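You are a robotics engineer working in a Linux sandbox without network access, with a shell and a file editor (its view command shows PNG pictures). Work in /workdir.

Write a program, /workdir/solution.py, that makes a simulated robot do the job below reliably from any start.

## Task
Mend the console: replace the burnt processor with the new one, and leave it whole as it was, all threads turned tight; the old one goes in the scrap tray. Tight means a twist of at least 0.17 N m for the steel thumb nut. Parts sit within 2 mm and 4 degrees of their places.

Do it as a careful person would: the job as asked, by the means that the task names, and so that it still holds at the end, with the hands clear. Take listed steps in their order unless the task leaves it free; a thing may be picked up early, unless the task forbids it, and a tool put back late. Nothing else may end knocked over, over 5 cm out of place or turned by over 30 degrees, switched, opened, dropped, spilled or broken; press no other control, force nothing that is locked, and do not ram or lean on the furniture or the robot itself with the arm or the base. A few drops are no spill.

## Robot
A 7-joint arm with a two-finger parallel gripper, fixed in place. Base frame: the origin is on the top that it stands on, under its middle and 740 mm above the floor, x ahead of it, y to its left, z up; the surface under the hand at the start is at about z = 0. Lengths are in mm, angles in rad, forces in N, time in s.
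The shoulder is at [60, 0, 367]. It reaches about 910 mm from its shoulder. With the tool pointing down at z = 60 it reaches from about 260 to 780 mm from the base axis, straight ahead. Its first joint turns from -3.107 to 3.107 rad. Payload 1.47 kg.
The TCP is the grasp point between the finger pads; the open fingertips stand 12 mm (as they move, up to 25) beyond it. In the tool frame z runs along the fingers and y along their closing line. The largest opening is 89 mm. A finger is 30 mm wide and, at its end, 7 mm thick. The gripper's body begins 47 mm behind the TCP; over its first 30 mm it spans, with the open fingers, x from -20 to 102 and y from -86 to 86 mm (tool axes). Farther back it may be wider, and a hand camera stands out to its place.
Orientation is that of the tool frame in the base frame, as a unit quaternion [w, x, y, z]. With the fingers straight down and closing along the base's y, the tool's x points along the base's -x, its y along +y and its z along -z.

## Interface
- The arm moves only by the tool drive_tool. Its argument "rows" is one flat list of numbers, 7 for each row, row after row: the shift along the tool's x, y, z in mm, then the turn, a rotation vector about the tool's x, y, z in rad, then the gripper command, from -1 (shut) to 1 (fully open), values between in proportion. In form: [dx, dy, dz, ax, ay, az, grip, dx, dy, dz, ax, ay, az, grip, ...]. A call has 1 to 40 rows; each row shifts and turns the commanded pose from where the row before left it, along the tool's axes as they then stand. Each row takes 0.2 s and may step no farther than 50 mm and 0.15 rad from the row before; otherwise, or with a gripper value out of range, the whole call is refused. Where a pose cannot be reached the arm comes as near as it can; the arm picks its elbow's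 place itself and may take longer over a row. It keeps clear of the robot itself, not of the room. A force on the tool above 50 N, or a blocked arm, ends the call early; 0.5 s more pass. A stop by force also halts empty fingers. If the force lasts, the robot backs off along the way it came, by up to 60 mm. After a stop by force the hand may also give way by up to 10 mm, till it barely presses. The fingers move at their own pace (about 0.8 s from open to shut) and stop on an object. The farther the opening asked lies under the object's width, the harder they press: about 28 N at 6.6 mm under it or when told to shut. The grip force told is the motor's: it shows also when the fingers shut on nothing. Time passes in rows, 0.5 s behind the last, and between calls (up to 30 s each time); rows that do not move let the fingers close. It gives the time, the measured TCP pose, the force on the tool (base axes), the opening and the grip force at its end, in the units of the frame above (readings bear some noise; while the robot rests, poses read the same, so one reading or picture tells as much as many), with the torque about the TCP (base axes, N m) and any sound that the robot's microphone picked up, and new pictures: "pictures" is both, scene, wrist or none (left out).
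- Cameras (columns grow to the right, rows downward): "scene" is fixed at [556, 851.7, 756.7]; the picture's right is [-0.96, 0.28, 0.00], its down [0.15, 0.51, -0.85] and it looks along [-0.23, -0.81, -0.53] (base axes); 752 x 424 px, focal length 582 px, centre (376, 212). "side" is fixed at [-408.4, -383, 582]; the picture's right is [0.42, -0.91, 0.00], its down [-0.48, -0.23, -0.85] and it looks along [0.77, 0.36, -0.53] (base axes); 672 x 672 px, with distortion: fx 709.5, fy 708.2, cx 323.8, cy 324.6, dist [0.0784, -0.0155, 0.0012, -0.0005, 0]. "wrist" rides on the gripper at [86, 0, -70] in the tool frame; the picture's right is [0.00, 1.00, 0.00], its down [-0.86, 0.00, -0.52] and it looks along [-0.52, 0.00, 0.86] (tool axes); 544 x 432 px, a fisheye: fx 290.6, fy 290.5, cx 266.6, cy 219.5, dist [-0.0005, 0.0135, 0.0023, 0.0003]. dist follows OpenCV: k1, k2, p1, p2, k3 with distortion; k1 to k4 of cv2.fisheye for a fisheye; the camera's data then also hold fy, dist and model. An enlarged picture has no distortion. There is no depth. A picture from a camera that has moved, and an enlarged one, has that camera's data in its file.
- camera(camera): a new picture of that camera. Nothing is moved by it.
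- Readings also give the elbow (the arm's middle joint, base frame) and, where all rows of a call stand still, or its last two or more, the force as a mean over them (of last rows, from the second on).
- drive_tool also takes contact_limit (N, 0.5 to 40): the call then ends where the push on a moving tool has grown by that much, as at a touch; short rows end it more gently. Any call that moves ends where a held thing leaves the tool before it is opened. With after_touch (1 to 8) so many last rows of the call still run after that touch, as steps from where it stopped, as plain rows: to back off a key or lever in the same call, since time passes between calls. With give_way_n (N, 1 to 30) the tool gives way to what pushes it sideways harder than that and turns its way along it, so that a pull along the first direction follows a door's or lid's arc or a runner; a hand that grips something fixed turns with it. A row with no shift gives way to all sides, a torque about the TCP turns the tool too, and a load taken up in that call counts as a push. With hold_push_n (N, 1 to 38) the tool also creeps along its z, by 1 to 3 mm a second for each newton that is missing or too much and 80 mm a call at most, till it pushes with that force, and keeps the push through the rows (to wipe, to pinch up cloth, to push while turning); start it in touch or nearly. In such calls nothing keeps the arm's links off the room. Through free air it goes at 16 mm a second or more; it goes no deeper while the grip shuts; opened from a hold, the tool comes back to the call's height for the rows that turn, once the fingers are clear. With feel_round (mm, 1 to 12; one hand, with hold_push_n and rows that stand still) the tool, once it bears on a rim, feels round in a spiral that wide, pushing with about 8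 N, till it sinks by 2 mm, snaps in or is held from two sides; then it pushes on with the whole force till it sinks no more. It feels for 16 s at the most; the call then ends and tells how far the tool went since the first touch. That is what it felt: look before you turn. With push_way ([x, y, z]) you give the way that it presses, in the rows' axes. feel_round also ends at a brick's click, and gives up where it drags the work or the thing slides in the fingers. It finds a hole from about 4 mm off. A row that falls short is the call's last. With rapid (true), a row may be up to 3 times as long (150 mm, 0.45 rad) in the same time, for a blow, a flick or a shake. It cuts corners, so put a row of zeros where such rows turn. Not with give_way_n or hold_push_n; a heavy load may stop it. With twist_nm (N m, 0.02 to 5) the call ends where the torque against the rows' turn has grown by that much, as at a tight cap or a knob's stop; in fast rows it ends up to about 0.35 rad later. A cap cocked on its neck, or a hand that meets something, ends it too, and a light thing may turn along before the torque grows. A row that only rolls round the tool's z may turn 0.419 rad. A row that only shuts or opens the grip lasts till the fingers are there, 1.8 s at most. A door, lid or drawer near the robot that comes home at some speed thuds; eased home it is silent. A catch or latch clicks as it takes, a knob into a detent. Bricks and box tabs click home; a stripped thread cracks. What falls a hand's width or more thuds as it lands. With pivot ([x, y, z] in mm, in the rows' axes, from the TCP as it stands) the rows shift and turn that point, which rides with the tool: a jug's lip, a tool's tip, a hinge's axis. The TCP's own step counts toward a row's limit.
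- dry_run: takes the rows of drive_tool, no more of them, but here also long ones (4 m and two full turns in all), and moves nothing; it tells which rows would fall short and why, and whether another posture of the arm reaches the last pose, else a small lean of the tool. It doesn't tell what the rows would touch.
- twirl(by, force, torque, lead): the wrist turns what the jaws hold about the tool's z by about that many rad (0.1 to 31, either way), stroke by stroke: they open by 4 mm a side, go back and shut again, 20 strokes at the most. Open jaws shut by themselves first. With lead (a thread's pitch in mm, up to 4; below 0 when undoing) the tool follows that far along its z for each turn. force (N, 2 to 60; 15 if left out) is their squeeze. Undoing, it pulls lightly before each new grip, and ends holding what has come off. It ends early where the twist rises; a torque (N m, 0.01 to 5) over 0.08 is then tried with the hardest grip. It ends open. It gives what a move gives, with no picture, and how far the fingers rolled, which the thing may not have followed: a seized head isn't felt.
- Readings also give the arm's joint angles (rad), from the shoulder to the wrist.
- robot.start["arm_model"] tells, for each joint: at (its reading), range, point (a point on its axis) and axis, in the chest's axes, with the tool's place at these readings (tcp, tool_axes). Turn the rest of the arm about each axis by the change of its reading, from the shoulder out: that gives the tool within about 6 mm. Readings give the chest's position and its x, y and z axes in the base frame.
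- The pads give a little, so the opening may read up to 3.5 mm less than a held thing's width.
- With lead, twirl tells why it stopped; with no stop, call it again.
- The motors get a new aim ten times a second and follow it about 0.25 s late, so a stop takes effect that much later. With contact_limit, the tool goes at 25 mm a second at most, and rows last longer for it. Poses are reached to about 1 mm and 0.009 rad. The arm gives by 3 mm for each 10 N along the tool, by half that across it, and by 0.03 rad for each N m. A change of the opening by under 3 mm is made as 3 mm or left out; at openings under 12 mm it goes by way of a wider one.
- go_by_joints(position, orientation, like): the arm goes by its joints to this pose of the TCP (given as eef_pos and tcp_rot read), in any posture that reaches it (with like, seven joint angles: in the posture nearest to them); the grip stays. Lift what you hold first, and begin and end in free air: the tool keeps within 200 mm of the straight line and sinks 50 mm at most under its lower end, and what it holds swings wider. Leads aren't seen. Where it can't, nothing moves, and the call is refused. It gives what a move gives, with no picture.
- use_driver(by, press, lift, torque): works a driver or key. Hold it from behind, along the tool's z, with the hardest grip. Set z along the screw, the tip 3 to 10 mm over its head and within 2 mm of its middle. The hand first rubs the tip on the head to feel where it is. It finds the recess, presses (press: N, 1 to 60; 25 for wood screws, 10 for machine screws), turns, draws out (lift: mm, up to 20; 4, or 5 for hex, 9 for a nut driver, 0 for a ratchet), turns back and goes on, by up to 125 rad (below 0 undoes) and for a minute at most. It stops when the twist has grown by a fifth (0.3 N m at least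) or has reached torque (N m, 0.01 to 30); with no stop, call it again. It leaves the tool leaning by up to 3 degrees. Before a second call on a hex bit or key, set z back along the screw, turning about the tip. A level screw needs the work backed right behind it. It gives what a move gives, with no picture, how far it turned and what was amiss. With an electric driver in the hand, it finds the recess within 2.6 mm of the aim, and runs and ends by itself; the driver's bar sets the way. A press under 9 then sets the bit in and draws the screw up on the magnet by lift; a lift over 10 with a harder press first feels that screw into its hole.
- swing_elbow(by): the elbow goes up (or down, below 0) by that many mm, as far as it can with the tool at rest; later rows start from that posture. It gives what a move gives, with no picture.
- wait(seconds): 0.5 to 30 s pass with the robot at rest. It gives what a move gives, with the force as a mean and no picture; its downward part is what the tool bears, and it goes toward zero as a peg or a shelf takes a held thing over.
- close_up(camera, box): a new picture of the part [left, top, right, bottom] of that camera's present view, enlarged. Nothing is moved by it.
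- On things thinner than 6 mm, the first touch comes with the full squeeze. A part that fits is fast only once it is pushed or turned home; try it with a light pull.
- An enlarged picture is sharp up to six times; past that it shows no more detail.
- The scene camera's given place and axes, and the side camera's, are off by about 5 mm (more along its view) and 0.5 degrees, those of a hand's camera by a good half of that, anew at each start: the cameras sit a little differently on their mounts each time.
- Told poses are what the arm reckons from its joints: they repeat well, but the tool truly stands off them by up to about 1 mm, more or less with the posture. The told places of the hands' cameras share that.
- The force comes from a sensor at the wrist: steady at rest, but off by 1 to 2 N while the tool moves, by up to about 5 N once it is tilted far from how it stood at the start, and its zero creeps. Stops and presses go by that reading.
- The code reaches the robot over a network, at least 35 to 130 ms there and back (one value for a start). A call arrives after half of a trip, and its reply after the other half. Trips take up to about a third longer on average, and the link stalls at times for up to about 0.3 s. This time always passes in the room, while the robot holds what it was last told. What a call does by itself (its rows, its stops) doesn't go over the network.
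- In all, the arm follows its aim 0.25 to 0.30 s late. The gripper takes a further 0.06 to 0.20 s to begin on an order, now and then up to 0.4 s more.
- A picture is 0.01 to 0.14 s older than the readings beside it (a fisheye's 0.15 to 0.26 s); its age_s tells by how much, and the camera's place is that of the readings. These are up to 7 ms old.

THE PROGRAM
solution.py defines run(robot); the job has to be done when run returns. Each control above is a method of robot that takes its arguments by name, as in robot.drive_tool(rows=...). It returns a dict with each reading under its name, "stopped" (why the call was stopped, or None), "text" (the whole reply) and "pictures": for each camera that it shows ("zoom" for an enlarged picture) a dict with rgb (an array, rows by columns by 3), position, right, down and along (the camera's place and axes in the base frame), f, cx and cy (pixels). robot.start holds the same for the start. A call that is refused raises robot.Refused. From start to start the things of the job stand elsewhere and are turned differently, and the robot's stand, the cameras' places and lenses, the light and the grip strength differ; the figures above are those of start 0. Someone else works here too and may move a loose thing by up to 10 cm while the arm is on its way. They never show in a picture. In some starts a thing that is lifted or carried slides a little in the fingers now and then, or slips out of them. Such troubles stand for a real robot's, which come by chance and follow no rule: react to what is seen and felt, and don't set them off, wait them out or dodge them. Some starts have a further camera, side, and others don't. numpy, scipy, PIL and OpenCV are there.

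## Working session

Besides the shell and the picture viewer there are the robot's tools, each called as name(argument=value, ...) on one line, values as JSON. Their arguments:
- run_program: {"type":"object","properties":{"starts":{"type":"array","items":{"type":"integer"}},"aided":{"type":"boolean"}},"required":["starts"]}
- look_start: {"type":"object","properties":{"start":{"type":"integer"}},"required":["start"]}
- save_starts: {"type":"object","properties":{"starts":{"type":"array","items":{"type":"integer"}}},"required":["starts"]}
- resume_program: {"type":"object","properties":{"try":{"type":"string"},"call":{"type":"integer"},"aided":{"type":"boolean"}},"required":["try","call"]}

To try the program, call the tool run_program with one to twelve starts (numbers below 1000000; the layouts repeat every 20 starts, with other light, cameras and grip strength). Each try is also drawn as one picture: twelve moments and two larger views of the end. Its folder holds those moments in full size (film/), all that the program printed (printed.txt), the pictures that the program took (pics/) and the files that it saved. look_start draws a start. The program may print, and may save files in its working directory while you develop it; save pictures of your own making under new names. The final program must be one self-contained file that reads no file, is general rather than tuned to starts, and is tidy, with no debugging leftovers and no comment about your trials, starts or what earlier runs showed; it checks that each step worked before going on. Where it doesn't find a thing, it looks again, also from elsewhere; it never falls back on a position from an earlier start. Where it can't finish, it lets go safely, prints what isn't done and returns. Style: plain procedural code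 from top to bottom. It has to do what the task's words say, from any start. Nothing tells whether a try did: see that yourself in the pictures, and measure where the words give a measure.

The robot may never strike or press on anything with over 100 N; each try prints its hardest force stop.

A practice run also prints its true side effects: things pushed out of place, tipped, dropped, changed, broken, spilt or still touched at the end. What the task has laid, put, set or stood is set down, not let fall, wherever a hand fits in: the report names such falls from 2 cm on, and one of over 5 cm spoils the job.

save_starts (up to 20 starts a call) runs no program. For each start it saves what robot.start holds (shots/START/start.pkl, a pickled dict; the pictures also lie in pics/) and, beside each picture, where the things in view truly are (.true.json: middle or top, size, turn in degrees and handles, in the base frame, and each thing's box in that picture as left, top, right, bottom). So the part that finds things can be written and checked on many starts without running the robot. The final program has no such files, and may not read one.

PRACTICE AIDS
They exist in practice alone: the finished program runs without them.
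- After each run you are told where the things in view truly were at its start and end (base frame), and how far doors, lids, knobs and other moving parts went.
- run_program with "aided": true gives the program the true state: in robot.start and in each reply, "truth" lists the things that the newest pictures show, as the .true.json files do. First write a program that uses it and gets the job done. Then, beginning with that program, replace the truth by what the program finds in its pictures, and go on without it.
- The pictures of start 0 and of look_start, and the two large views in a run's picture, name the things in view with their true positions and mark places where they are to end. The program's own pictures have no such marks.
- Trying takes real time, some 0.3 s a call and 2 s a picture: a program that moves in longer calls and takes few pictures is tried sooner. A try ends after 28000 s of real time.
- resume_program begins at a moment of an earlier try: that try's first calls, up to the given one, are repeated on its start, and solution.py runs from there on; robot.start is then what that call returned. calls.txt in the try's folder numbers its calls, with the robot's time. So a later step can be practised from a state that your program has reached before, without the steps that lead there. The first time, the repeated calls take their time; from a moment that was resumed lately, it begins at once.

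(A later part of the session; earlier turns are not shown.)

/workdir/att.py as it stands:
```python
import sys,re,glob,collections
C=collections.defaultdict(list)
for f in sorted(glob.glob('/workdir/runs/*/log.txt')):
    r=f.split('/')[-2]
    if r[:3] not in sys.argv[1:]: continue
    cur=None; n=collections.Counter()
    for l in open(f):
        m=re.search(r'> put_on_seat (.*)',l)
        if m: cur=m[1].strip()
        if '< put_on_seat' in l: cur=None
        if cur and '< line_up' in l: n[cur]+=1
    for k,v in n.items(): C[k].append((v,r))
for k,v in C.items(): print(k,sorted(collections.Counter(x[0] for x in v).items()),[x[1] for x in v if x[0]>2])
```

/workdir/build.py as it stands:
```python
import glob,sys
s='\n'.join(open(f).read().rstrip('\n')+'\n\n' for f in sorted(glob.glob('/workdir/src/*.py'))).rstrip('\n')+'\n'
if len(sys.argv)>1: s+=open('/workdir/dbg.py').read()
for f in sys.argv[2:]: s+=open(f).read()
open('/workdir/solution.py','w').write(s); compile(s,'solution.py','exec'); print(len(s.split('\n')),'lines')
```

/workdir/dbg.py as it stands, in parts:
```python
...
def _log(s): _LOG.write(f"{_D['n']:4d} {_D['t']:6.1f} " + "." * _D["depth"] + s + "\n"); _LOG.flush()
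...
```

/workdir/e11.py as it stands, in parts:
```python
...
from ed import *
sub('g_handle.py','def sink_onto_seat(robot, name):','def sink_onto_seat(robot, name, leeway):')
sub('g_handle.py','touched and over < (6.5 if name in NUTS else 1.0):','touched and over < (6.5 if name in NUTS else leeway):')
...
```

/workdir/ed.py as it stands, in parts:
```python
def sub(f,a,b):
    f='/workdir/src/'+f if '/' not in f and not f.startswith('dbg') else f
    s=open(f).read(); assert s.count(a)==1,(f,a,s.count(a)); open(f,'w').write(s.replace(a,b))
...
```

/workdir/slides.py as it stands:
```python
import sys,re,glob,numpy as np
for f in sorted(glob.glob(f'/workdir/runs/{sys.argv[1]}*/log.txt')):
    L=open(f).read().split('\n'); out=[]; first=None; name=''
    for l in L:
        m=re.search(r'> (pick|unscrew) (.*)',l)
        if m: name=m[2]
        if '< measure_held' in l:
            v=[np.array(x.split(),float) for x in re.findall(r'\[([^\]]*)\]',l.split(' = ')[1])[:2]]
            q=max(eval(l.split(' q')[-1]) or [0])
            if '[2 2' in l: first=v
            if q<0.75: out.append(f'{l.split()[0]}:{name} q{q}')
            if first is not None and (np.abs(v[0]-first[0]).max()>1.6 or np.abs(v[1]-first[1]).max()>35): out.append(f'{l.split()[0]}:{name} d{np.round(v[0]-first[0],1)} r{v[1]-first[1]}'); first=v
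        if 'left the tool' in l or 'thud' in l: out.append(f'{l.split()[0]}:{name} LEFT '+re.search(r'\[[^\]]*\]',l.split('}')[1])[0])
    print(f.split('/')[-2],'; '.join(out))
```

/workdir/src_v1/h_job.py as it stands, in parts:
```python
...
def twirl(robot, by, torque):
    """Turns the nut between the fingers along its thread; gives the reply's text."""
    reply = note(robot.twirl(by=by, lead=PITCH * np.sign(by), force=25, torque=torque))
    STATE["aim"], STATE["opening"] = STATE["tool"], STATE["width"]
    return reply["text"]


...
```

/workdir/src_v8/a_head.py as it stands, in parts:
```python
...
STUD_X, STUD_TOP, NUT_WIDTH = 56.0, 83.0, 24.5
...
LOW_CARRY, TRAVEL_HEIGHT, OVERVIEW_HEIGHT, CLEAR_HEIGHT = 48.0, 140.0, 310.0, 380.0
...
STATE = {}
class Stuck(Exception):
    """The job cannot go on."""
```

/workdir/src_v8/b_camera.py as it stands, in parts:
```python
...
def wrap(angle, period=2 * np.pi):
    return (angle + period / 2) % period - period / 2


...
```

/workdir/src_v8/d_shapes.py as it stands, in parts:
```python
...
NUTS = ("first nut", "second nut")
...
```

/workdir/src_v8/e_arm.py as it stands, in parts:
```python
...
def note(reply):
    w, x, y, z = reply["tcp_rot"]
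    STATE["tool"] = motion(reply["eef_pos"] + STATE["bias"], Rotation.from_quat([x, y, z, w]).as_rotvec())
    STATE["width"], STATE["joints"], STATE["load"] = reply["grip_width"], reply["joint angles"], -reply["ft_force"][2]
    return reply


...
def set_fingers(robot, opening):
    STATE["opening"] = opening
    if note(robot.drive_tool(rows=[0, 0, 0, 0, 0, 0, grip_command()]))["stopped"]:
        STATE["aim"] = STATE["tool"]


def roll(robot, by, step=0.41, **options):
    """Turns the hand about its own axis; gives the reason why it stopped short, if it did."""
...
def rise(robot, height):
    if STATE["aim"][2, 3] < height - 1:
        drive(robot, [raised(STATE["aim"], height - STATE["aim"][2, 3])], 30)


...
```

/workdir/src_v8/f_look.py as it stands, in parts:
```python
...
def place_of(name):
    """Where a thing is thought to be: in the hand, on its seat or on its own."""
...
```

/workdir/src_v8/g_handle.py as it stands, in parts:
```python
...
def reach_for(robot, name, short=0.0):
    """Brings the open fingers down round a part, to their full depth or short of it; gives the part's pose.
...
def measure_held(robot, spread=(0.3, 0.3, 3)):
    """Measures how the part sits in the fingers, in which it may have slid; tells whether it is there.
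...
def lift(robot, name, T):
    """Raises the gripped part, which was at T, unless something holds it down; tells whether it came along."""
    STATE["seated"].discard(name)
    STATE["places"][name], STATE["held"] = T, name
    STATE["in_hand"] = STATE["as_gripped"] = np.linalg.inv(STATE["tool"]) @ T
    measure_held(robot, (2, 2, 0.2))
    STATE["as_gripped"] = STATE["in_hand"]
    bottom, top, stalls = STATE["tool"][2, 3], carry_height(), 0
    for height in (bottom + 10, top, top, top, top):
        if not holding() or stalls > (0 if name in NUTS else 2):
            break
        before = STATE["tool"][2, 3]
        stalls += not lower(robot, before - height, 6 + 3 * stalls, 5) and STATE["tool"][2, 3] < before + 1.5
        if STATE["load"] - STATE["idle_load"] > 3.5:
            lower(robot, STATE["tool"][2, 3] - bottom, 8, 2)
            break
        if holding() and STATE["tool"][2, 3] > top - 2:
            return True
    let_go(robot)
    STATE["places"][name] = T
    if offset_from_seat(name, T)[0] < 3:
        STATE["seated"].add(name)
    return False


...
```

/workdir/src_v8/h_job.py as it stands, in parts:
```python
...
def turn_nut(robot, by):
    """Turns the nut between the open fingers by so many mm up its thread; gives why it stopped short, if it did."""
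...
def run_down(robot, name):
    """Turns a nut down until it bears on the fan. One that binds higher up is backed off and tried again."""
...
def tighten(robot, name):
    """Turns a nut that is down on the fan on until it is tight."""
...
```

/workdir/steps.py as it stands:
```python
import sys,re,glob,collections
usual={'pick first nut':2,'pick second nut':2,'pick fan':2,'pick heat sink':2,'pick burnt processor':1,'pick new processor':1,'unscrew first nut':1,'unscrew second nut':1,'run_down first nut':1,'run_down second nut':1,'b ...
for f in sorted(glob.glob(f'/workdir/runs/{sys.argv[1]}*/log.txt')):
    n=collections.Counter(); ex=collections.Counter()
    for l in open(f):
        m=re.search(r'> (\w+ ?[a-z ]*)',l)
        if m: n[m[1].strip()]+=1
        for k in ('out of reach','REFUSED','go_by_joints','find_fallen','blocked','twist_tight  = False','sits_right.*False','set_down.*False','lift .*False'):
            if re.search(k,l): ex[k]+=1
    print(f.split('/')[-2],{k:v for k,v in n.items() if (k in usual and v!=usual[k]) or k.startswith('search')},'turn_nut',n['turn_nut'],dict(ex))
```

```bash
cd /workdir && python3 - <<'E'
import sys; sys.path.insert(0,'/workdir')
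from ed import sub
sub('g_handle.py',"    measure_held(robot, (2, 2, 0.2))\n","    measure_held(robot, (0.5, 0.5, 0.35) if name in NUTS else (2, 2, 0.2))\n")
E
cat > x_tq.py <<'E'

_wd = withdraw
def withdraw(robot):
    for name in NUTS:
        if name not in STATE["seated"]: continue
        reach_for(robot, name, 2)
        roll(robot, -0.5 - STATE["joints"][6]); set_fingers(robot, 0)
        def yaw():
            robot.camera(camera="wrist"); p = place_of(name)[:2, 3]
            ts = _D["truth"].get("steel thumb nut", [])
            t = min(ts, key=lambda t: np.linalg.norm(np.array(t.get("centre", t.get("top")))[:2] - p))
            return t["yaw"]
        z = robot.wait(seconds=0.5)["ft_torque"][2]; y0 = yaw(); out = []
        for k in range(16):
            roll(robot, 0.02)
            q = abs(note(robot.wait(seconds=0.5))["ft_torque"][2] - z); dy = wrap(y0 - yaw(), 360)
            out.append(f"{q:.2f}:{dy:.0f}")
            if q > 0.33 or dy > 2.5: break
        _log(f"TQ {name} " + " ".join(out))
        set_fingers(robot, NUT_WIDTH + 9); rise(robot, TRAVEL_HEIGHT)
    _wd(robot)
E
python3 build.py debug x_tq.py
```

```text
1617 lines
```

run_program(starts=[200,201,202,203,204,205,206,207,208,209,210,211], aided=true)

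```text
start 200: the program ran to its end; ended at 1518 s after 1072 calls; force stops 0; side effects: none; picture: runs/037_start200/film.png
truly, at the start (base frame, mm): new processor middle [380.0, 86.0, 15.0], turned -135.0 degrees; heat sink middle [321.0, -137.0, 47.0], turned -135.0 degrees; cooling fan middle [321.0, -137.0, 62.0], turned -135.0 degrees; steel thumb nut middle [361.0, -98.0, 76.0], turned -135.0 degrees; steel thumb nut middle [281.0, -177.0, 76.0], turned -135.0 degrees; scrap tray top [137.0, -309.0, 4.0], turned 47.0 degrees; memory card middle [97.0, -424.0, 37.0], turned -135.0 degrees; sound card middle [65.0, -456.0, 37.0], turned -135.0 degrees; scrap tray middle [137.0, -309.0, 11.0], turned -133.0 degrees; processor card middle [33.0, -487.0, 37.0], turned -135.0 degrees; video card middle [-52.0, -388.0, 37.0], turned -135.0 degrees; leaflet middle [489.0, -317.0, 133.0], turned -133.0 degrees; open console middle [331.0, -147.0, 42.0], turned -135.0 degrees
truly, at the end (base frame, mm): new processor middle [321.0, -137.0, 24.0], turned -135.0 degrees; heat sink middle [321.0, -137.0, 47.0], turned -135.0 degrees; cooling fan middle [321.0, -137.0, 62.0], turned -135.0 degrees; steel thumb nut middle [360.0, -97.0, 76.0], turned 101.0 degrees; steel thumb nut middle [281.0, -176.0, 76.0], turned -22.0 degrees; burnt processor middle [137.0, -308.0, 9.0], turned 138.0 degrees; scrap tray top [137.0, -309.0, 4.0], turned 47.0 degrees; open console middle [330.0, -147.0, 42.0], turned -135.0 degrees; leaflet middle [489.0, -317.0, 133.0], turned -133.0 degrees; scrap tray middle [137.0, -309.0, 11.0], turned -133.0 degrees; memory card middle [97.0, -424.0, 37.0], turned -135.0 degrees; sound card middle [65.0, -456.0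, 37.0], turned -135.0 degrees; video card middle [-52.0, -388.0, 37.0], turned -135.0 degrees
The console is mended, and the burnt processor is in the scrap tray.
t 1517.5 calls 1072

start 201: the program ran to its end; ended at 1343 s after 1029 calls; force stops 0; side effects: none; picture: runs/037_start201/film.png
truly, at the start (base frame, mm): new processor middle [730.0, -208.0, 15.0], turned -180.0 degrees; heat sink middle [530.0, -324.0, 47.0], turned 180.0 degrees; cooling fan middle [530.0, -324.0, 62.0], turned -180.0 degrees; steel thumb nut middle [586.0, -324.0, 76.0], turned -180.0 degrees; steel thumb nut middle [474.0, -324.0, 76.0], turned -180.0 degrees; burnt processor middle [530.0, -324.0, 24.0], turned 180.0 degrees; scrap tray top [315.0, -254.0, 4.0], turned 32.0 degrees; scrap tray middle [315.0, -254.0, 11.0], turned -148.0 degrees; open console middle [530.0, -338.0, 42.0], turned -180.0 degrees; memory card middle [169.0, -368.0, 37.0], turned -180.0 degrees
truly, at the end (base frame, mm): new processor middle [530.0, -323.0, 24.0], turned -180.0 degrees; heat sink middle [530.0, -324.0, 47.0], turned -180.0 degrees; cooling fan middle [530.0, -324.0, 62.0], turned 180.0 degrees; steel thumb nut middle [586.0, -323.0, 76.0], turned 31.0 degrees; steel thumb nut middle [474.0, -323.0, 76.0], turned 4.0 degrees; burnt processor middle [315.0, -255.0, 9.0], turned 121.0 degrees; scrap tray top [315.0, -255.0, 4.0], turned 32.0 degrees; open console middle [530.0, -337.0, 42.0], turned -180.0 degrees; scrap tray middle [315.0, -255.0, 11.0], turned -148.0 degrees; leaflet middle [599.0, -573.0, 133.0], turned -180.0 degrees; memory card middle [169.0, -368.0, 37.0], turned -180.0 degrees; sound card middle [124.0, -368.0, 37.0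], turned -180.0 degrees; video card middle [89.0, -238.0, 37.0], turned -180.0 degrees
The console is mended, and the burnt processor is in the scrap tray.
t 1343.0 calls 1029

start 202: the program ran to its end; ended at 1355 s after 991 calls; force stops 0; side effects: none; picture: runs/037_start202/film.png
truly, at the start (base frame, mm): new processor middle [208.0, 630.0, 15.0], turned -90.0 degrees; heat sink middle [324.0, 430.0, 47.0], turned -90.0 degrees; cooling fan middle [324.0, 430.0, 62.0], turned -90.0 degrees; steel thumb nut middle [324.0, 486.0, 76.0], turned -90.0 degrees; steel thumb nut middle [324.0, 374.0, 76.0], turned -90.0 degrees; scrap tray top [452.0, 194.0, 4.0], turned 92.0 degrees; open console middle [338.0, 430.0, 42.0], turned -90.0 degrees
truly, at the end (base frame, mm): new processor middle [323.0, 429.0, 24.0], turned -89.0 degrees; heat sink middle [323.0, 429.0, 47.0], turned -90.0 degrees; cooling fan middle [323.0, 429.0, 62.0], turned -90.0 degrees; steel thumb nut middle [322.0, 485.0, 76.0], turned 108.0 degrees; steel thumb nut middle [323.0, 373.0, 76.0], turned 84.0 degrees; burnt processor middle [450.0, 193.0, 9.0], turned -87.0 degrees; scrap tray top [451.0, 195.0, 4.0], turned 92.0 degrees; open console middle [337.0, 429.0, 42.0], turned -90.0 degrees; leaflet middle [553.0, 476.0, 133.0], turned -95.0 degrees; scrap tray middle [451.0, 195.0, 11.0], turned -88.0 degrees; memory card middle [368.0, 69.0, 37.0], turned -90.0 degrees; sound card middle [368.0, 24.0, 37.0], turned -90.0 degrees; video card middle [238.0, -11.0, 37.0], turned -90.0 degrees; processor card middle [368.0, -21.0, 37.0], turned -90.0 degrees
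The console is mended, and the burnt processor is in the scrap tray.
t 1355.2 calls 991

start 203: the program ran to its end; ended at 1378 s after 1043 calls; force stops 0; side effects: none; picture: runs/037_start203/film.png
truly, at the start (base frame, mm): new processor middle [416.0, 122.0, 15.0], turned -135.0 degrees; heat sink middle [356.0, -102.0, 47.0], turned -135.0 degrees; cooling fan middle [356.0, -102.0, 62.0], turned -135.0 degrees; steel thumb nut middle [396.0, -62.0, 76.0], turned -135.0 degrees; steel thumb nut middle [317.0, -141.0, 76.0], turned -135.0 degrees; scrap tray top [226.0, -249.0, 4.0], turned 17.0 degrees; leaflet middle [522.0, -288.0, 133.0], turned -134.0 degrees; scrap tray middle [226.0, -249.0, 11.0], turned -163.0 degrees; open console middle [366.0, -112.0, 42.0], turned -135.0 degrees; memory card middle [132.0, -388.0, 37.0], turned -135.0 degrees; sound card middle [100.0, -420.0, 37.0], turned -135.0 degrees
truly, at the end (base frame, mm): new processor middle [355.0, -101.0, 24.0], turned -135.0 degrees; heat sink middle [356.0, -102.0, 47.0], turned -135.0 degrees; cooling fan middle [356.0, -102.0, 62.0], turned -135.0 degrees; steel thumb nut middle [395.0, -62.0, 76.0], turned 65.0 degrees; steel thumb nut middle [316.0, -141.0, 76.0], turned -32.0 degrees; burnt processor middle [223.0, -250.0, 9.0], turned -163.0 degrees; scrap tray top [226.0, -249.0, 4.0], turned 17.0 degrees; open console middle [365.0, -111.0, 42.0], turned -135.0 degrees; scrap tray middle [226.0, -249.0, 11.0], turned -163.0 degrees; leaflet middle [522.0, -288.0, 133.0], turned -134.0 degrees; memory card middle [132.0, -388.0, 37.0], turned -135.0 degrees; sound card middle [100.0, -420.0, 37.0], turned -135.0 degrees; video card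 middle [-17.0, -353.0, 37.0], turned -135.0 degrees
The console is mended, and the burnt processor is in the scrap tray.
t 1378.0 calls 1043

start 204: the program ran to its end; ended at 1354 s after 967 calls; force stops 0; side effects: none; picture: runs/037_start204/film.png
truly, at the start (base frame, mm): new processor middle [663.0, 369.0, 15.0], turned -135.0 degrees; heat sink middle [604.0, 146.0, 47.0], turned -135.0 degrees; cooling fan middle [604.0, 146.0, 62.0], turned -135.0 degrees; steel thumb nut middle [644.0, 185.0, 76.0], turned -135.0 degrees; steel thumb nut middle [564.0, 106.0, 76.0], turned -135.0 degrees; scrap tray top [460.0, 38.0, 4.0], turned 42.0 degrees; scrap tray middle [460.0, 38.0, 11.0], turned -138.0 degrees; open console middle [614.0, 136.0, 42.0], turned -135.0 degrees; memory card middle [380.0, -141.0, 37.0], turned -135.0 degrees; leaflet middle [704.0, -106.0, 133.0], turned -134.0 degrees; sound card middle [348.0, -173.0, 37.0], turned -135.0 degrees; video card middle [231.0, -106.0, 37.0], turned -135.0 degrees; processor card middle [316.0, -205.0, 37.0], turned -135.0 degrees
truly, at the end (base frame, mm): new processor middle [604.0, 145.0, 24.0], turned -135.0 degrees; heat sink middle [604.0, 145.0, 47.0], turned -135.0 degrees; cooling fan middle [604.0, 145.0, 62.0], turned -135.0 degrees; steel thumb nut middle [643.0, 185.0, 76.0], turned 74.0 degrees; steel thumb nut middle [564.0, 106.0, 76.0], turned -58.0 degrees; burnt processor middle [461.0, 38.0, 9.0], turned -138.0 degrees; scrap tray top [460.0, 38.0, 4.0], turned 42.0 degrees; open console middle [614.0, 136.0, 42.0], turned -135.0 degrees; scrap tray middle [460.0, 38.0, 11.0], turned -138.0 degrees; leaflet middle [704.0, -106.0, 133.0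], turned -134.0 degrees; memory card middle [380.0, -141.0, 37.0], turned -135.0 degrees; sound card middle [348.0, -173.0, 37.0], turned -135.0 degrees; video card middle [231.0, -106.0, 37.0], turned -135.0 degrees
The console is mended, and the burnt processor is in the scrap tray.
t 1353.8 calls 967

start 205: the program ran to its end; ended at 1484 s after 1039 calls; force stops 0; side effects: none; picture: runs/037_start205/film.png
truly, at the start (base frame, mm): new processor middle [380.0, 86.0, 15.0], turned -135.0 degrees; heat sink middle [321.0, -137.0, 47.0], turned -135.0 degrees; cooling fan middle [321.0, -137.0, 62.0], turned -135.0 degrees; steel thumb nut middle [361.0, -98.0, 76.0], turned -135.0 degrees; steel thumb nut middle [281.0, -177.0, 76.0], turned -135.0 degrees; scrap tray top [137.0, -253.0, 4.0], turned 41.0 degrees; memory card middle [97.0, -424.0, 37.0], turned -135.0 degrees; sound card middle [65.0, -456.0, 37.0], turned -135.0 degrees; scrap tray middle [137.0, -253.0, 11.0], turned -139.0 degrees; processor card middle [33.0, -487.0, 37.0], turned -135.0 degrees; video card middle [-52.0, -388.0, 37.0], turned -135.0 degrees; open console middle [331.0, -147.0, 42.0], turned -135.0 degrees; leaflet middle [508.0, -277.0, 133.0], turned -129.0 degrees; guide comb middle [-175.0, -532.0, 18.0], turned -135.0 degrees
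truly, at the end (base frame, mm): new processor middle [320.0, -136.0, 24.0], turned -135.0 degrees; heat sink middle [321.0, -136.0, 47.0], turned -135.0 degrees; cooling fan middle [321.0, -136.0, 62.0], turned -135.0 degrees; steel thumb nut middle [360.0, -96.0, 76.0], turned 70.0 degrees; steel thumb nut middle [280.0, -175.0, 76.0], turned 50.0 degrees; burnt processor middle [134.0, -253.0, 9.0], turned 131.0 degrees; scrap tray top [135.0, -253.0, 4.0], turned 41.0 degrees; open console middle [330.0, -146.0, 42.0], turned -135.0 degrees; leaflet middle [508.0, -277.0, 133.0], turned -129.0 degrees; scrap tray middle [135.0, -253.0, 11.0], turned -139.0 degrees; memory card middle [97.0, -424.0, 37.0], turned -135.0 degrees; sound card middle [65.0, -456.0, 37.0], turned -135.0 degrees; video card middle [-52.0, -388.0, 37.0], turned -135.0 degrees
The console is mended, and the burnt processor is in the scrap tray.
t 1483.7 calls 1039

start 206: the program ran to its end; ended at 1439 s after 1052 calls; force stops 0; side effects: none; picture: runs/037_start206/film.png
truly, at the start (base frame, mm): new processor middle [734.0, 440.0, 15.0], turned -135.0 degrees; heat sink middle [675.0, 216.0, 47.0], turned -135.0 degrees; cooling fan middle [675.0, 216.0, 62.0], turned -135.0 degrees; steel thumb nut middle [714.0, 256.0, 76.0], turned -135.0 degrees; steel thumb nut middle [635.0, 177.0, 76.0], turned -135.0 degrees; burnt processor middle [675.0, 216.0, 24.0], turned -135.0 degrees; scrap tray top [453.0, 108.0, 4.0], turned 49.0 degrees; scrap tray middle [453.0, 108.0, 11.0], turned -131.0 degrees; open console middle [685.0, 206.0, 42.0], turned -135.0 degrees; video card middle [302.0, -35.0, 37.0], turned -135.0 degrees; memory card middle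 [450.0, -70.0, 37.0], turned -135.0 degrees
truly, at the end (base frame, mm): new processor middle [673.0, 216.0, 24.0], turned -134.0 degrees; heat sink middle [673.0, 216.0, 47.0], turned -134.0 degrees; cooling fan middle [674.0, 216.0, 62.0], turned -135.0 degrees; steel thumb nut middle [712.0, 256.0, 76.0], turned 71.0 degrees; steel thumb nut middle [634.0, 176.0, 76.0], turned 28.0 degrees; burnt processor middle [451.0, 107.0, 9.0], turned -130.0 degrees; scrap tray top [453.0, 108.0, 4.0], turned 49.0 degrees; open console middle [683.0, 206.0, 42.0], turned -134.0 degrees; leaflet middle [773.0, 9.0, 133.0], turned -133.0 degrees; scrap tray middle [453.0, 108.0, 11.0], turned -131.0 degrees; memory card middle [450.0, -70.0, 37.0], turned -135.0 degrees; sound card middle [418.0, -102.0, 37.0], turned -135.0 degrees; video card middle [302.0, -35.0, 37.0], turned -135.0 degrees; processor card middle [387.0, -134.0, 37.0], turned -135.0 degrees
The console is mended, and the burnt processor is in the scrap tray.
t 1438.5 calls 1052

start 207: the program ran to its end; ended at 1432 s after 1055 calls; force stops 0; side effects: none; picture: runs/037_start207/film.png
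truly, at the start (base frame, mm): new processor middle [208.0, 630.0, 15.0], turned -90.0 degrees; heat sink middle [324.0, 430.0, 47.0], turned -90.0 degrees; cooling fan middle [324.0, 430.0, 62.0], turned -90.0 degrees; steel thumb nut middle [324.0, 486.0, 76.0], turned -90.0 degrees; steel thumb nut middle [324.0, 374.0, 76.0], turned -90.0 degrees; scrap tray top [297.0, 210.0, 4.0], turned 66.0 degrees; scrap tray middle [297.0, 210.0, 11.0], turned -114.0 degrees; memory card middle [368.0, 69.0, 37.0], turned -90.0 degrees; sound card middle [368.0, 24.0, 37.0], turned -90.0 degrees; video card middle [238.0, -11.0, 37.0], turned -90.0 degrees; leaflet middle [535.0, 340.0, 133.0], turned -90.0 degrees; processor card middle [368.0, -21.0, 37.0], turned -90.0 degrees; open console middle [338.0, 430.0, 42.0], turned -90.0 degrees
truly, at the end (base frame, mm): new processor middle [324.0, 430.0, 24.0], turned -90.0 degrees; heat sink middle [324.0, 430.0, 47.0], turned -90.0 degrees; cooling fan middle [324.0, 430.0, 62.0], turned -90.0 degrees; steel thumb nut middle [324.0, 486.0, 76.0], turned 124.0 degrees; steel thumb nut middle [324.0, 374.0, 76.0], turned 66.0 degrees; burnt processor middle [296.0, 210.0, 9.0], turned -113.0 degrees; scrap tray top [297.0, 210.0, 4.0], turned 66.0 degrees; open console middle [338.0, 430.0, 42.0], turned -90.0 degrees; leaflet middle [535.0, 340.0, 133.0], turned -90.0 degrees; scrap tray middle [297.0, 210.0, 11.0], turned -114.0 degrees; memory card middle [368.0, 69.0, 37.0], turned -90.0 degrees; sound card middle [368.0, 24.0, 37.0], turned -90.0 degrees; video card middle [238.0, -11.0, 37.0], turned -90.0 degrees
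The console is mended, and the burnt processor is in the scrap tray.
t 1432.1 calls 1055

start 208: the program ran to its end; ended at 1397 s after 1032 calls; force stops 0; side effects: none; picture: runs/037_start208/film.png
truly, at the start (base frame, mm): new processor middle [310.0, 86.0, 15.0], turned -135.0 degrees; heat sink middle [250.0, -137.0, 47.0], turned -135.0 degrees; cooling fan middle [250.0, -137.0, 62.0], turned -135.0 degrees; steel thumb nut middle [290.0, -98.0, 76.0], turned -135.0 degrees; steel thumb nut middle [211.0, -177.0, 76.0], turned -135.0 degrees; scrap tray top [99.0, -274.0, 4.0], turned 17.0 degrees; red plug middle [544.0, 94.0, 6.0], turned 45.0 degrees; red plug middle [568.0, 118.0, 6.0], turned 45.0 degrees; leaflet middle [445.0, -283.0, 133.0], turned -136.0 degrees; red patch lead middle [479.0, 183.0, 3.0]; blue plug middle [593.0, 143.0, 6.0], turned 45.0 degrees; blue plug middle [617.0, 167.0, 6.0], turned 45.0 degrees; open console middle [260.0, -147.0, 42.0], turned -135.0 degrees; blue patch lead middle [528.0, 233.0, 3.0]
truly, at the end (base frame, mm): heat sink middle [249.0, -135.0, 47.0], turned -135.0 degrees; cooling fan middle [249.0, -135.0, 62.0], turned -135.0 degrees; steel thumb nut middle [288.0, -95.0, 76.0], turned 17.0 degrees; steel thumb nut middle [208.0, -174.0, 76.0], turned 61.0 degrees; burnt processor middle [101.0, -273.0, 9.0], turned 106.0 degrees; scrap tray top [99.0, -274.0, 4.0], turned 17.0 degrees; open console middle [258.0, -145.0, 42.0], turned -135.0 degrees; scrap tray middle [99.0, -274.0, 11.0], turned -163.0 degrees; leaflet middle [445.0, -283.0, 133.0], turned -136.0 degrees; memory card middle [26.0, -424.0, 37.0], turned -135.0 degrees; sound card middle [-6.0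, -456.0, 37.0], turned -135.0 degrees; video card middle [-123.0, -388.0, 37.0], turned -135.0 degrees
The console is mended, and the burnt processor is in the scrap tray.
t 1396.8 calls 1032

start 209: the program ran to its end; ended at 1449 s after 1033 calls; force stops 0; side effects: none; picture: runs/037_start209/film.png
truly, at the start (base frame, mm): new processor middle [734.0, 440.0, 15.0], turned -135.0 degrees; heat sink middle [675.0, 216.0, 47.0], turned -135.0 degrees; cooling fan middle [675.0, 216.0, 62.0], turned -135.0 degrees; steel thumb nut middle [714.0, 256.0, 76.0], turned -135.0 degrees; steel thumb nut middle [635.0, 177.0, 76.0], turned -135.0 degrees; scrap tray top [465.0, 107.0, 4.0], turned 58.0 degrees; scrap tray middle [465.0, 107.0, 11.0], turned -122.0 degrees; open console middle [685.0, 206.0, 42.0], turned -135.0 degrees; memory card middle [450.0, -70.0, 37.0], turned -135.0 degrees; video card middle [302.0, -35.0, 37.0], turned -135.0 degrees; sound card middle [418.0, -102.0, 37.0], turned -135.0 degrees
truly, at the end (base frame, mm): new processor middle [674.0, 216.0, 24.0], turned -135.0 degrees; heat sink middle [674.0, 216.0, 47.0], turned -135.0 degrees; cooling fan middle [674.0, 216.0, 62.0], turned -135.0 degrees; steel thumb nut middle [713.0, 256.0, 76.0], turned 84.0 degrees; steel thumb nut middle [634.0, 176.0, 76.0], turned 18.0 degrees; burnt processor middle [465.0, 106.0, 9.0], turned -122.0 degrees; scrap tray top [465.0, 106.0, 4.0], turned 58.0 degrees; open console middle [684.0, 206.0, 42.0], turned -135.0 degrees; leaflet middle [865.0, 67.0, 133.0], turned -134.0 degrees; scrap tray middle [465.0, 106.0, 11.0], turned -122.0 degrees; memory card middle [450.0, -70.0, 37.0], turned -135.0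 degrees; sound card middle [418.0, -102.0, 37.0], turned -135.0 degrees; video card middle [302.0, -35.0, 37.0], turned -135.0 degrees; processor card middle [387.0, -134.0, 37.0], turned -135.0 degrees
The console is mended, and the burnt processor is in the scrap tray.
t 1448.5 calls 1033

start 210: the program ran to its end; ended at 1376 s after 1051 calls; force stops 0; side effects: none; picture: runs/037_start210/film.png
truly, at the start (base frame, mm): new processor middle [730.0, -208.0, 15.0], turned -180.0 degrees; heat sink middle [530.0, -324.0, 47.0], turned 180.0 degrees; cooling fan middle [530.0, -324.0, 62.0], turned -180.0 degrees; steel thumb nut middle [586.0, -324.0, 76.0], turned -180.0 degrees; steel thumb nut middle [474.0, -324.0, 76.0], turned -180.0 degrees; scrap tray top [313.0, -285.0, 4.0], turned 13.0 degrees; open console middle [530.0, -338.0, 42.0], turned -180.0 degrees; scrap tray middle [313.0, -285.0, 11.0], turned -167.0 degrees; leaflet middle [543.0, -546.0, 133.0], turned 178.0 degrees
truly, at the end (base frame, mm): new processor middle [529.0, -323.0, 24.0], turned -180.0 degrees; heat sink middle [530.0, -323.0, 47.0], turned -180.0 degrees; cooling fan middle [530.0, -323.0, 62.0], turned -180.0 degrees; steel thumb nut middle [585.0, -323.0, 76.0], turned 8.0 degrees; steel thumb nut middle [473.0, -323.0, 76.0], turned -17.0 degrees; burnt processor middle [313.0, -285.0, 9.0], turned -166.0 degrees; scrap tray top [314.0, -286.0, 4.0], turned 13.0 degrees; open console middle [529.0, -337.0, 42.0], turned -180.0 degrees; leaflet middle [543.0, -546.0, 133.0], turned 178.0 degrees; scrap tray middle [314.0, -286.0, 11.0], turned -167.0 degrees; memory card middle [169.0, -368.0, 37.0], turned -180.0 degrees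; sound card middle [124.0, -368.0, 37.0], turned -180.0 degrees; video card middle [89.0, -238.0, 37.0], turned -180.0 degrees
The console is mended, and the burnt processor is in the scrap tray.
t 1375.8 calls 1051

start 211: the program ran to its end; ended at 1462 s after 1060 calls; force stops 0; side effects: none; picture: runs/037_start211/film.png
truly, at the start (base frame, mm): new processor middle [416.0, 122.0, 15.0], turned -135.0 degrees; heat sink middle [356.0, -102.0, 47.0], turned -135.0 degrees; cooling fan middle [356.0, -102.0, 62.0], turned -135.0 degrees; steel thumb nut middle [396.0, -62.0, 76.0], turned -135.0 degrees; steel thumb nut middle [317.0, -141.0, 76.0], turned -135.0 degrees; scrap tray top [245.0, -278.0, 4.0], turned 54.0 degrees; open console middle [366.0, -112.0, 42.0], turned -135.0 degrees; red plug middle [650.0, 129.0, 6.0], turned 45.0 degrees; leaflet middle [534.0, -251.0, 133.0], turned -135.0 degrees; red patch lead middle [585.0, 219.0, 3.0]; red plug middle [674.0, 153.0, 6.0], turned 45.0 degrees; blue plug middle [699.0, 179.0, 6.0], turned 45.0 degrees; blue patch lead middle [634.0, 268.0, 3.0]; blue plug middle [723.0, 203.0, 6.0], turned 45.0 degrees
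truly, at the end (base frame, mm): new processor middle [355.0, -101.0, 24.0], turned -135.0 degrees; heat sink middle [356.0, -101.0, 47.0], turned -135.0 degrees; cooling fan middle [356.0, -101.0, 62.0], turned -135.0 degrees; steel thumb nut middle [394.0, -61.0, 76.0], turned 53.0 degrees; steel thumb nut middle [316.0, -141.0, 76.0], turned 88.0 degrees; burnt processor middle [244.0, -279.0, 9.0], turned 144.0 degrees; scrap tray top [245.0, -279.0, 4.0], turned 54.0 degrees; open console middle [365.0, -111.0, 42.0], turned -135.0 degrees; scrap tray middle [245.0, -279.0, 11.0], turned -126.0 degrees; leaflet middle [534.0, -251.0, 133.0], turned -135.0 degrees; memory card middle [132.0, -388.0, 37.0], turned -135.0 degrees; sound card middle [100.0, -420.0, 37.0], turned -135.0 degrees; video card middle [-17.0, -353.0, 37.0], turned -135.0 degrees
The console is mended, and the burnt processor is in the scrap tray.
t 1462.3 calls 1060
```

```bash
cd /workdir && grep -H "TQ " runs/037_*/log.txt | sed 's/runs\/037_//; s/\/log.txt: *[0-9]* *[0-9.]*//' | cut -c1-200; python3 att.py 037; python3 slides.py 037 | cut -c1-200 | head -30; python3 steps.py 037 | cut -c1-200 | head -30
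```

```text
start200 TQ first nut 0.02:0 0.01:0 0.02:0 0.02:0 0.05:0 0.05:0 0.07:0 0.03:0 0.01:0 0.00:0 0.03:0 0.04:0 0.03:1 0.09:2 0.10:2 0.10:3
start200 TQ second nut 0.18:0 0.16:0 0.13:0 0.07:1 0.06:1 0.12:1 0.06:1 0.11:1 0.07:1 0.09:1 0.04:1 0.04:1 0.02:1 0.01:1 0.03:1 0.05:1
start201 TQ first nut 0.14:1 0.04:1 0.05:1 0.00:0 0.05:0 0.03:0 0.03:1 0.05:1 0.24:1 0.09:1 0.07:2 0.11:2 0.20:3
start201 TQ second nut 0.13:1 0.01:1 0.16:1 0.01:1 0.22:1 0.10:2 0.00:2 0.04:2 0.17:2 0.05:2 0.07:2 0.02:3
start202 TQ first nut 0.08:0 0.08:0 0.05:0 0.09:0 0.04:0 0.01:0 0.05:0 0.13:0 0.09:0 0.02:0 0.04:0 0.19:1 0.06:1 0.20:2 0.18:3
start202 TQ second nut 0.07:0 0.01:1 0.04:1 0.01:1 0.13:1 0.04:2 0.05:2 0.08:2 0.10:2 0.09:2 0.10:2 0.09:3
start203 TQ first nut 0.06:0 0.05:0 0.08:1 0.07:1 0.05:1 0.01:1 0.05:1 0.08:1 0.08:1 0.13:1 0.12:1 0.04:1 0.19:1 0.11:1 0.18:1 0.14:1
start203 TQ second nut 0.12:0 0.25:0 0.01:0 0.15:1 0.15:1 0.03:1 0.14:0 0.04:0 0.21:0 0.18:0 0.17:1 0.15:1 0.24:1 0.23:1 0.29:1 0.33:1
start204 TQ first nut 0.16:0 0.28:1 0.16:2 0.28:3
start204 TQ second nut 0.12:0 0.27:1 0.09:1 0.13:1 0.35:1
start205 TQ first nut 0.03:0 0.09:0 0.04:1 0.12:1 0.01:1 0.11:1 0.10:1 0.09:1 0.01:1 0.00:1 0.01:1 0.01:1 0.00:1 0.01:1 0.03:1 0.10:1
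start205 TQ second nut 0.14:0 0.11:0 0.07:0 0.09:0 0.02:0 0.04:0 0.07:0 0.02:0 0.07:0 0.01:0 0.03:0 0.06:0 0.05:0 0.10:0 0.16:0 0.21:0
start206 TQ first nut 0.09:1 0.07:1 0.06:1 0.04:1 0.01:1 0.02:1 0.01:1 0.15:1 0.16:1 0.11:1 0.16:1 0.19:1 0.07:1 0.02:1 0.07:1 0.05:1
start206 TQ second nut 0.21:0 0.23:1 0.27:1 0.14:1 0.16:1 0.21:1 0.17:1 0.08:1 0.04:1 0.00:1 0.04:1 0.05:1 0.05:1 0.06:1 0.19:1 0.08:1
start207 TQ first nut 0.04:0 0.18:0 0.14:0 0.15:0 0.15:0 0.09:0 0.10:0 0.05:0 0.01:0 0.06:0 0.08:0 0.10:1 0.05:1 0.10:2 0.04:2 0.08:4
start207 TQ second nut 0.17:0 0.10:0 0.15:0 0.16:0 0.11:0 0.23:1 0.16:1 0.32:1 0.18:1 0.28:1 0.19:2 0.13:2 0.27:2 0.12:2 0.13:2 0.23:2
start208 TQ first nut 0.09:0 0.01:0 0.03:0 0.12:0 0.04:0 0.10:0 0.12:0 0.14:0 0.19:0 0.07:0 0.01:0 0.04:0 0.04:0 0.02:1 0.10:1 0.01:1
start208 TQ second nut 0.06:0 0.15:0 0.11:1 0.05:1 0.08:1 0.06:1 0.07:1 0.03:1 0.01:1 0.07:1 0.06:1 0.02:1 0.02:1 0.10:1 0.14:1 0.21:1
start209 TQ first nut 0.02:0 0.10:0 0.09:0 0.03:0 0.07:0 0.14:0 0.11:0 0.13:0 0.07:0 0.02:0 0.03:0 0.05:1 0.08:2 0.05:2 0.04:3
start209 TQ second nut 0.11:0 0.13:0 0.13:1 0.08:1 0.02:1 0.18:1 0.19:1 0.03:1 0.01:1 0.22:1 0.02:1 0.23:1 0.18:1 0.13:1 0.06:1 0.12:1
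start210 TQ first nut 0.06:0 0.24:0 0.07:0 0.10:0 0.15:1 0.09:1 0.10:1 0.20:1 0.27:1 0.15:2 0.09:2 0.19:2 0.21:2 0.10:2 0.18:2 0.21:2
start210 TQ second nut 0.14:0 0.06:0 0.07:0 0.12:0 0.08:0 0.08:0 0.07:0 0.02:0 0.15:0 0.04:0 0.03:0 0.08:0 0.06:0 0.03:0 0.15:0 0.04:0
start211 TQ first nut 0.12:0 0.01:0 0.07:0 0.01:0 0.06:0 0.04:0 0.08:0 0.06:0 0.02:0 0.02:0 0.03:0 0.14:0 0.11:0 0.08:1 0.16:1 0.17:2
start211 TQ second nut 0.16:0 0.11:0 0.12:0 0.04:0 0.01:0 0.06:0 0.07:0 0.03:0 0.03:0 0.06:0 0.03:0 0.00:0 0.05:0 0.07:0 0.13:1 0.12:1
new processor [(1, 11), (2, 1)] []
heat sink [(1, 12)] []
fan [(1, 12)] []
first nut [(1, 12)] []
second nut [(1, 12)] []
037_start200 
037_start201 531:first nut d[0.  0.1 2.2] r[ 2. -2.  5.]; 713:second nut d[ 0.6 -0.2 -1. ] r[   5.    4. -512.]
037_start202 291:fan LEFT [180.2, 422.5, 63.0]; 685:second nut d[0.2 0.6 1.2] r[  -4.   -3. -501.]
037_start203 534:first nut d[0.1 0.3 1.7] r[ 1.  0. 10.]
037_start204 522:first nut d[-0.3  0.1  2. ] r[-7.  3. 18.]; 701:second nut d[0.5 0.  0.3] r[   9.    0. 1558.]
037_start205 519:first nut d[-0.9 -0.2  1.9] r[ -4. -10.  13.]; 678:second nut d[ 0.6 -0.1 -0.3] r[  -5.    3. -533.]; 700:second nut d[ 0.2 -0.   0.7] r[  10.   11. -523.]
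037_start206 494:fan LEFT [520.1, 367.8, 126.1]; 731:second nut d[-0.4 -0.2 -2.6] r[ 5. 10. 11.]
037_start207 318:heat sink LEFT [108.2, 322.0, 78.1]; 415:heat sink LEFT [113.0, 321.4, 57.5]; 439:heat sink d[0.5 0.1 6.3] r[ 2. 11.  1.]; 473:fan LEFT [173.1, 484.2, 62.0]; 529:first nut d[-0.3  0.1
037_start208 702:second nut d[ 1.3 -0.1  0.9] r[   4.    2. -507.]
037_start209 540:first nut d[-0.1 -0.2  1.9] r[ 4. -2. 12.]
037_start210 711:second nut d[-0.1  0.   1.9] r[ 4. -2. 10.]
037_start211 332:heat sink d[ 0.  -0.1  4. ] r[ -9. -13.   2.]; 732:second nut d[-1.2 -0.1  1.3] r[   -4.     4. -1026.]
037_start200 {'pick second nut': 3} turn_nut 5 {'go_by_joints': 3, 'lift .*False': 1}
037_start201 {} turn_nut 5 {'go_by_joints': 1}
037_start202 {} turn_nut 5 {'set_down.*False': 1}
037_start203 {} turn_nut 5 {'go_by_joints': 1}
037_start204 {'pick second nut': 3} turn_nut 5 {'go_by_joints': 1, 'lift .*False': 1}
037_start205 {'pick second nut': 3} turn_nut 5 {'go_by_joints': 4, 'lift .*False': 1}
037_start206 {'pick fan': 3, 'pick new processor': 2} turn_nut 5 {'go_by_joints': 1, 'lift .*False': 1}
037_start207 {'pick second nut': 3, 'pick fan': 3, 'pick heat sink': 3} turn_nut 5 {'set_down.*False': 1, 'lift .*False': 3, 'go_by_joints': 1}
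037_start208 {} turn_nut 5 {'go_by_joints': 2}
037_start209 {'pick new processor': 2} turn_nut 5 {'go_by_joints': 2}
037_start210 {'pick fan': 3} turn_nut 5 {'go_by_joints': 1, 'lift .*False': 1}
037_start211 {'pick fan': 3} turn_nut 5 {'go_by_joints': 4}
```

```bash
cd /workdir && cat > x_tw.py <<'E'

def _yaw(robot, name):
    robot.camera(camera="wrist"); p = place_of(name)[:2, 3]
    t = min(_D["truth"]["steel thumb nut"], key=lambda t: np.linalg.norm(np.array(t.get("centre", t.get("top")))[:2] - p))
    return round(float(wrap(_D["truth"]["cooling fan"][0]["yaw"] - t["yaw"], 360)))
def _tw(robot, name, torques, out):
    for q in torques:
        reach_for(robot, name, 2)
        r = note(robot.twirl(by=2.0, torque=q, lead=0.8, force=25)); STATE["aim"] = STATE["tool"]
        STATE["opening"] = NUT_WIDTH + 12; set_fingers(robot, NUT_WIDTH + 12); rise(robot, TRAVEL_HEIGHT)
        out.append(f"twirl{q}:{_yaw(robot, name)}" + ("" if "torque" in str(r["stopped"]) else "?"))
def survey(robot):
    for name, own in zip(NUTS, (True, False)):
        reach_for(robot, name, 2); out = [f"start:{_yaw(robot, name)}"]
        turn_nut(robot, 0.5); out.append(f"loose:{_yaw(robot, name)}")
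        run_down(robot, name); out.append(f"bears:{_yaw(robot, name)}")
        if own:
            for k in range(2):
                tighten(robot, name); out.append(f"own:{_yaw(robot, name)}")
            _tw(robot, name, (0.17, 0.22, 0.28, 0.35), out)
        else:
            _tw(robot, name, (0.12, 0.17, 0.22, 0.28), out)
            tighten(robot, name); out.append(f"own:{_yaw(robot, name)}")
        _log(f"TW {name} " + " ".join(out))
    raise Stuck("short")
E
python3 build.py debug x_tw.py
```

```text
1621 lines
```

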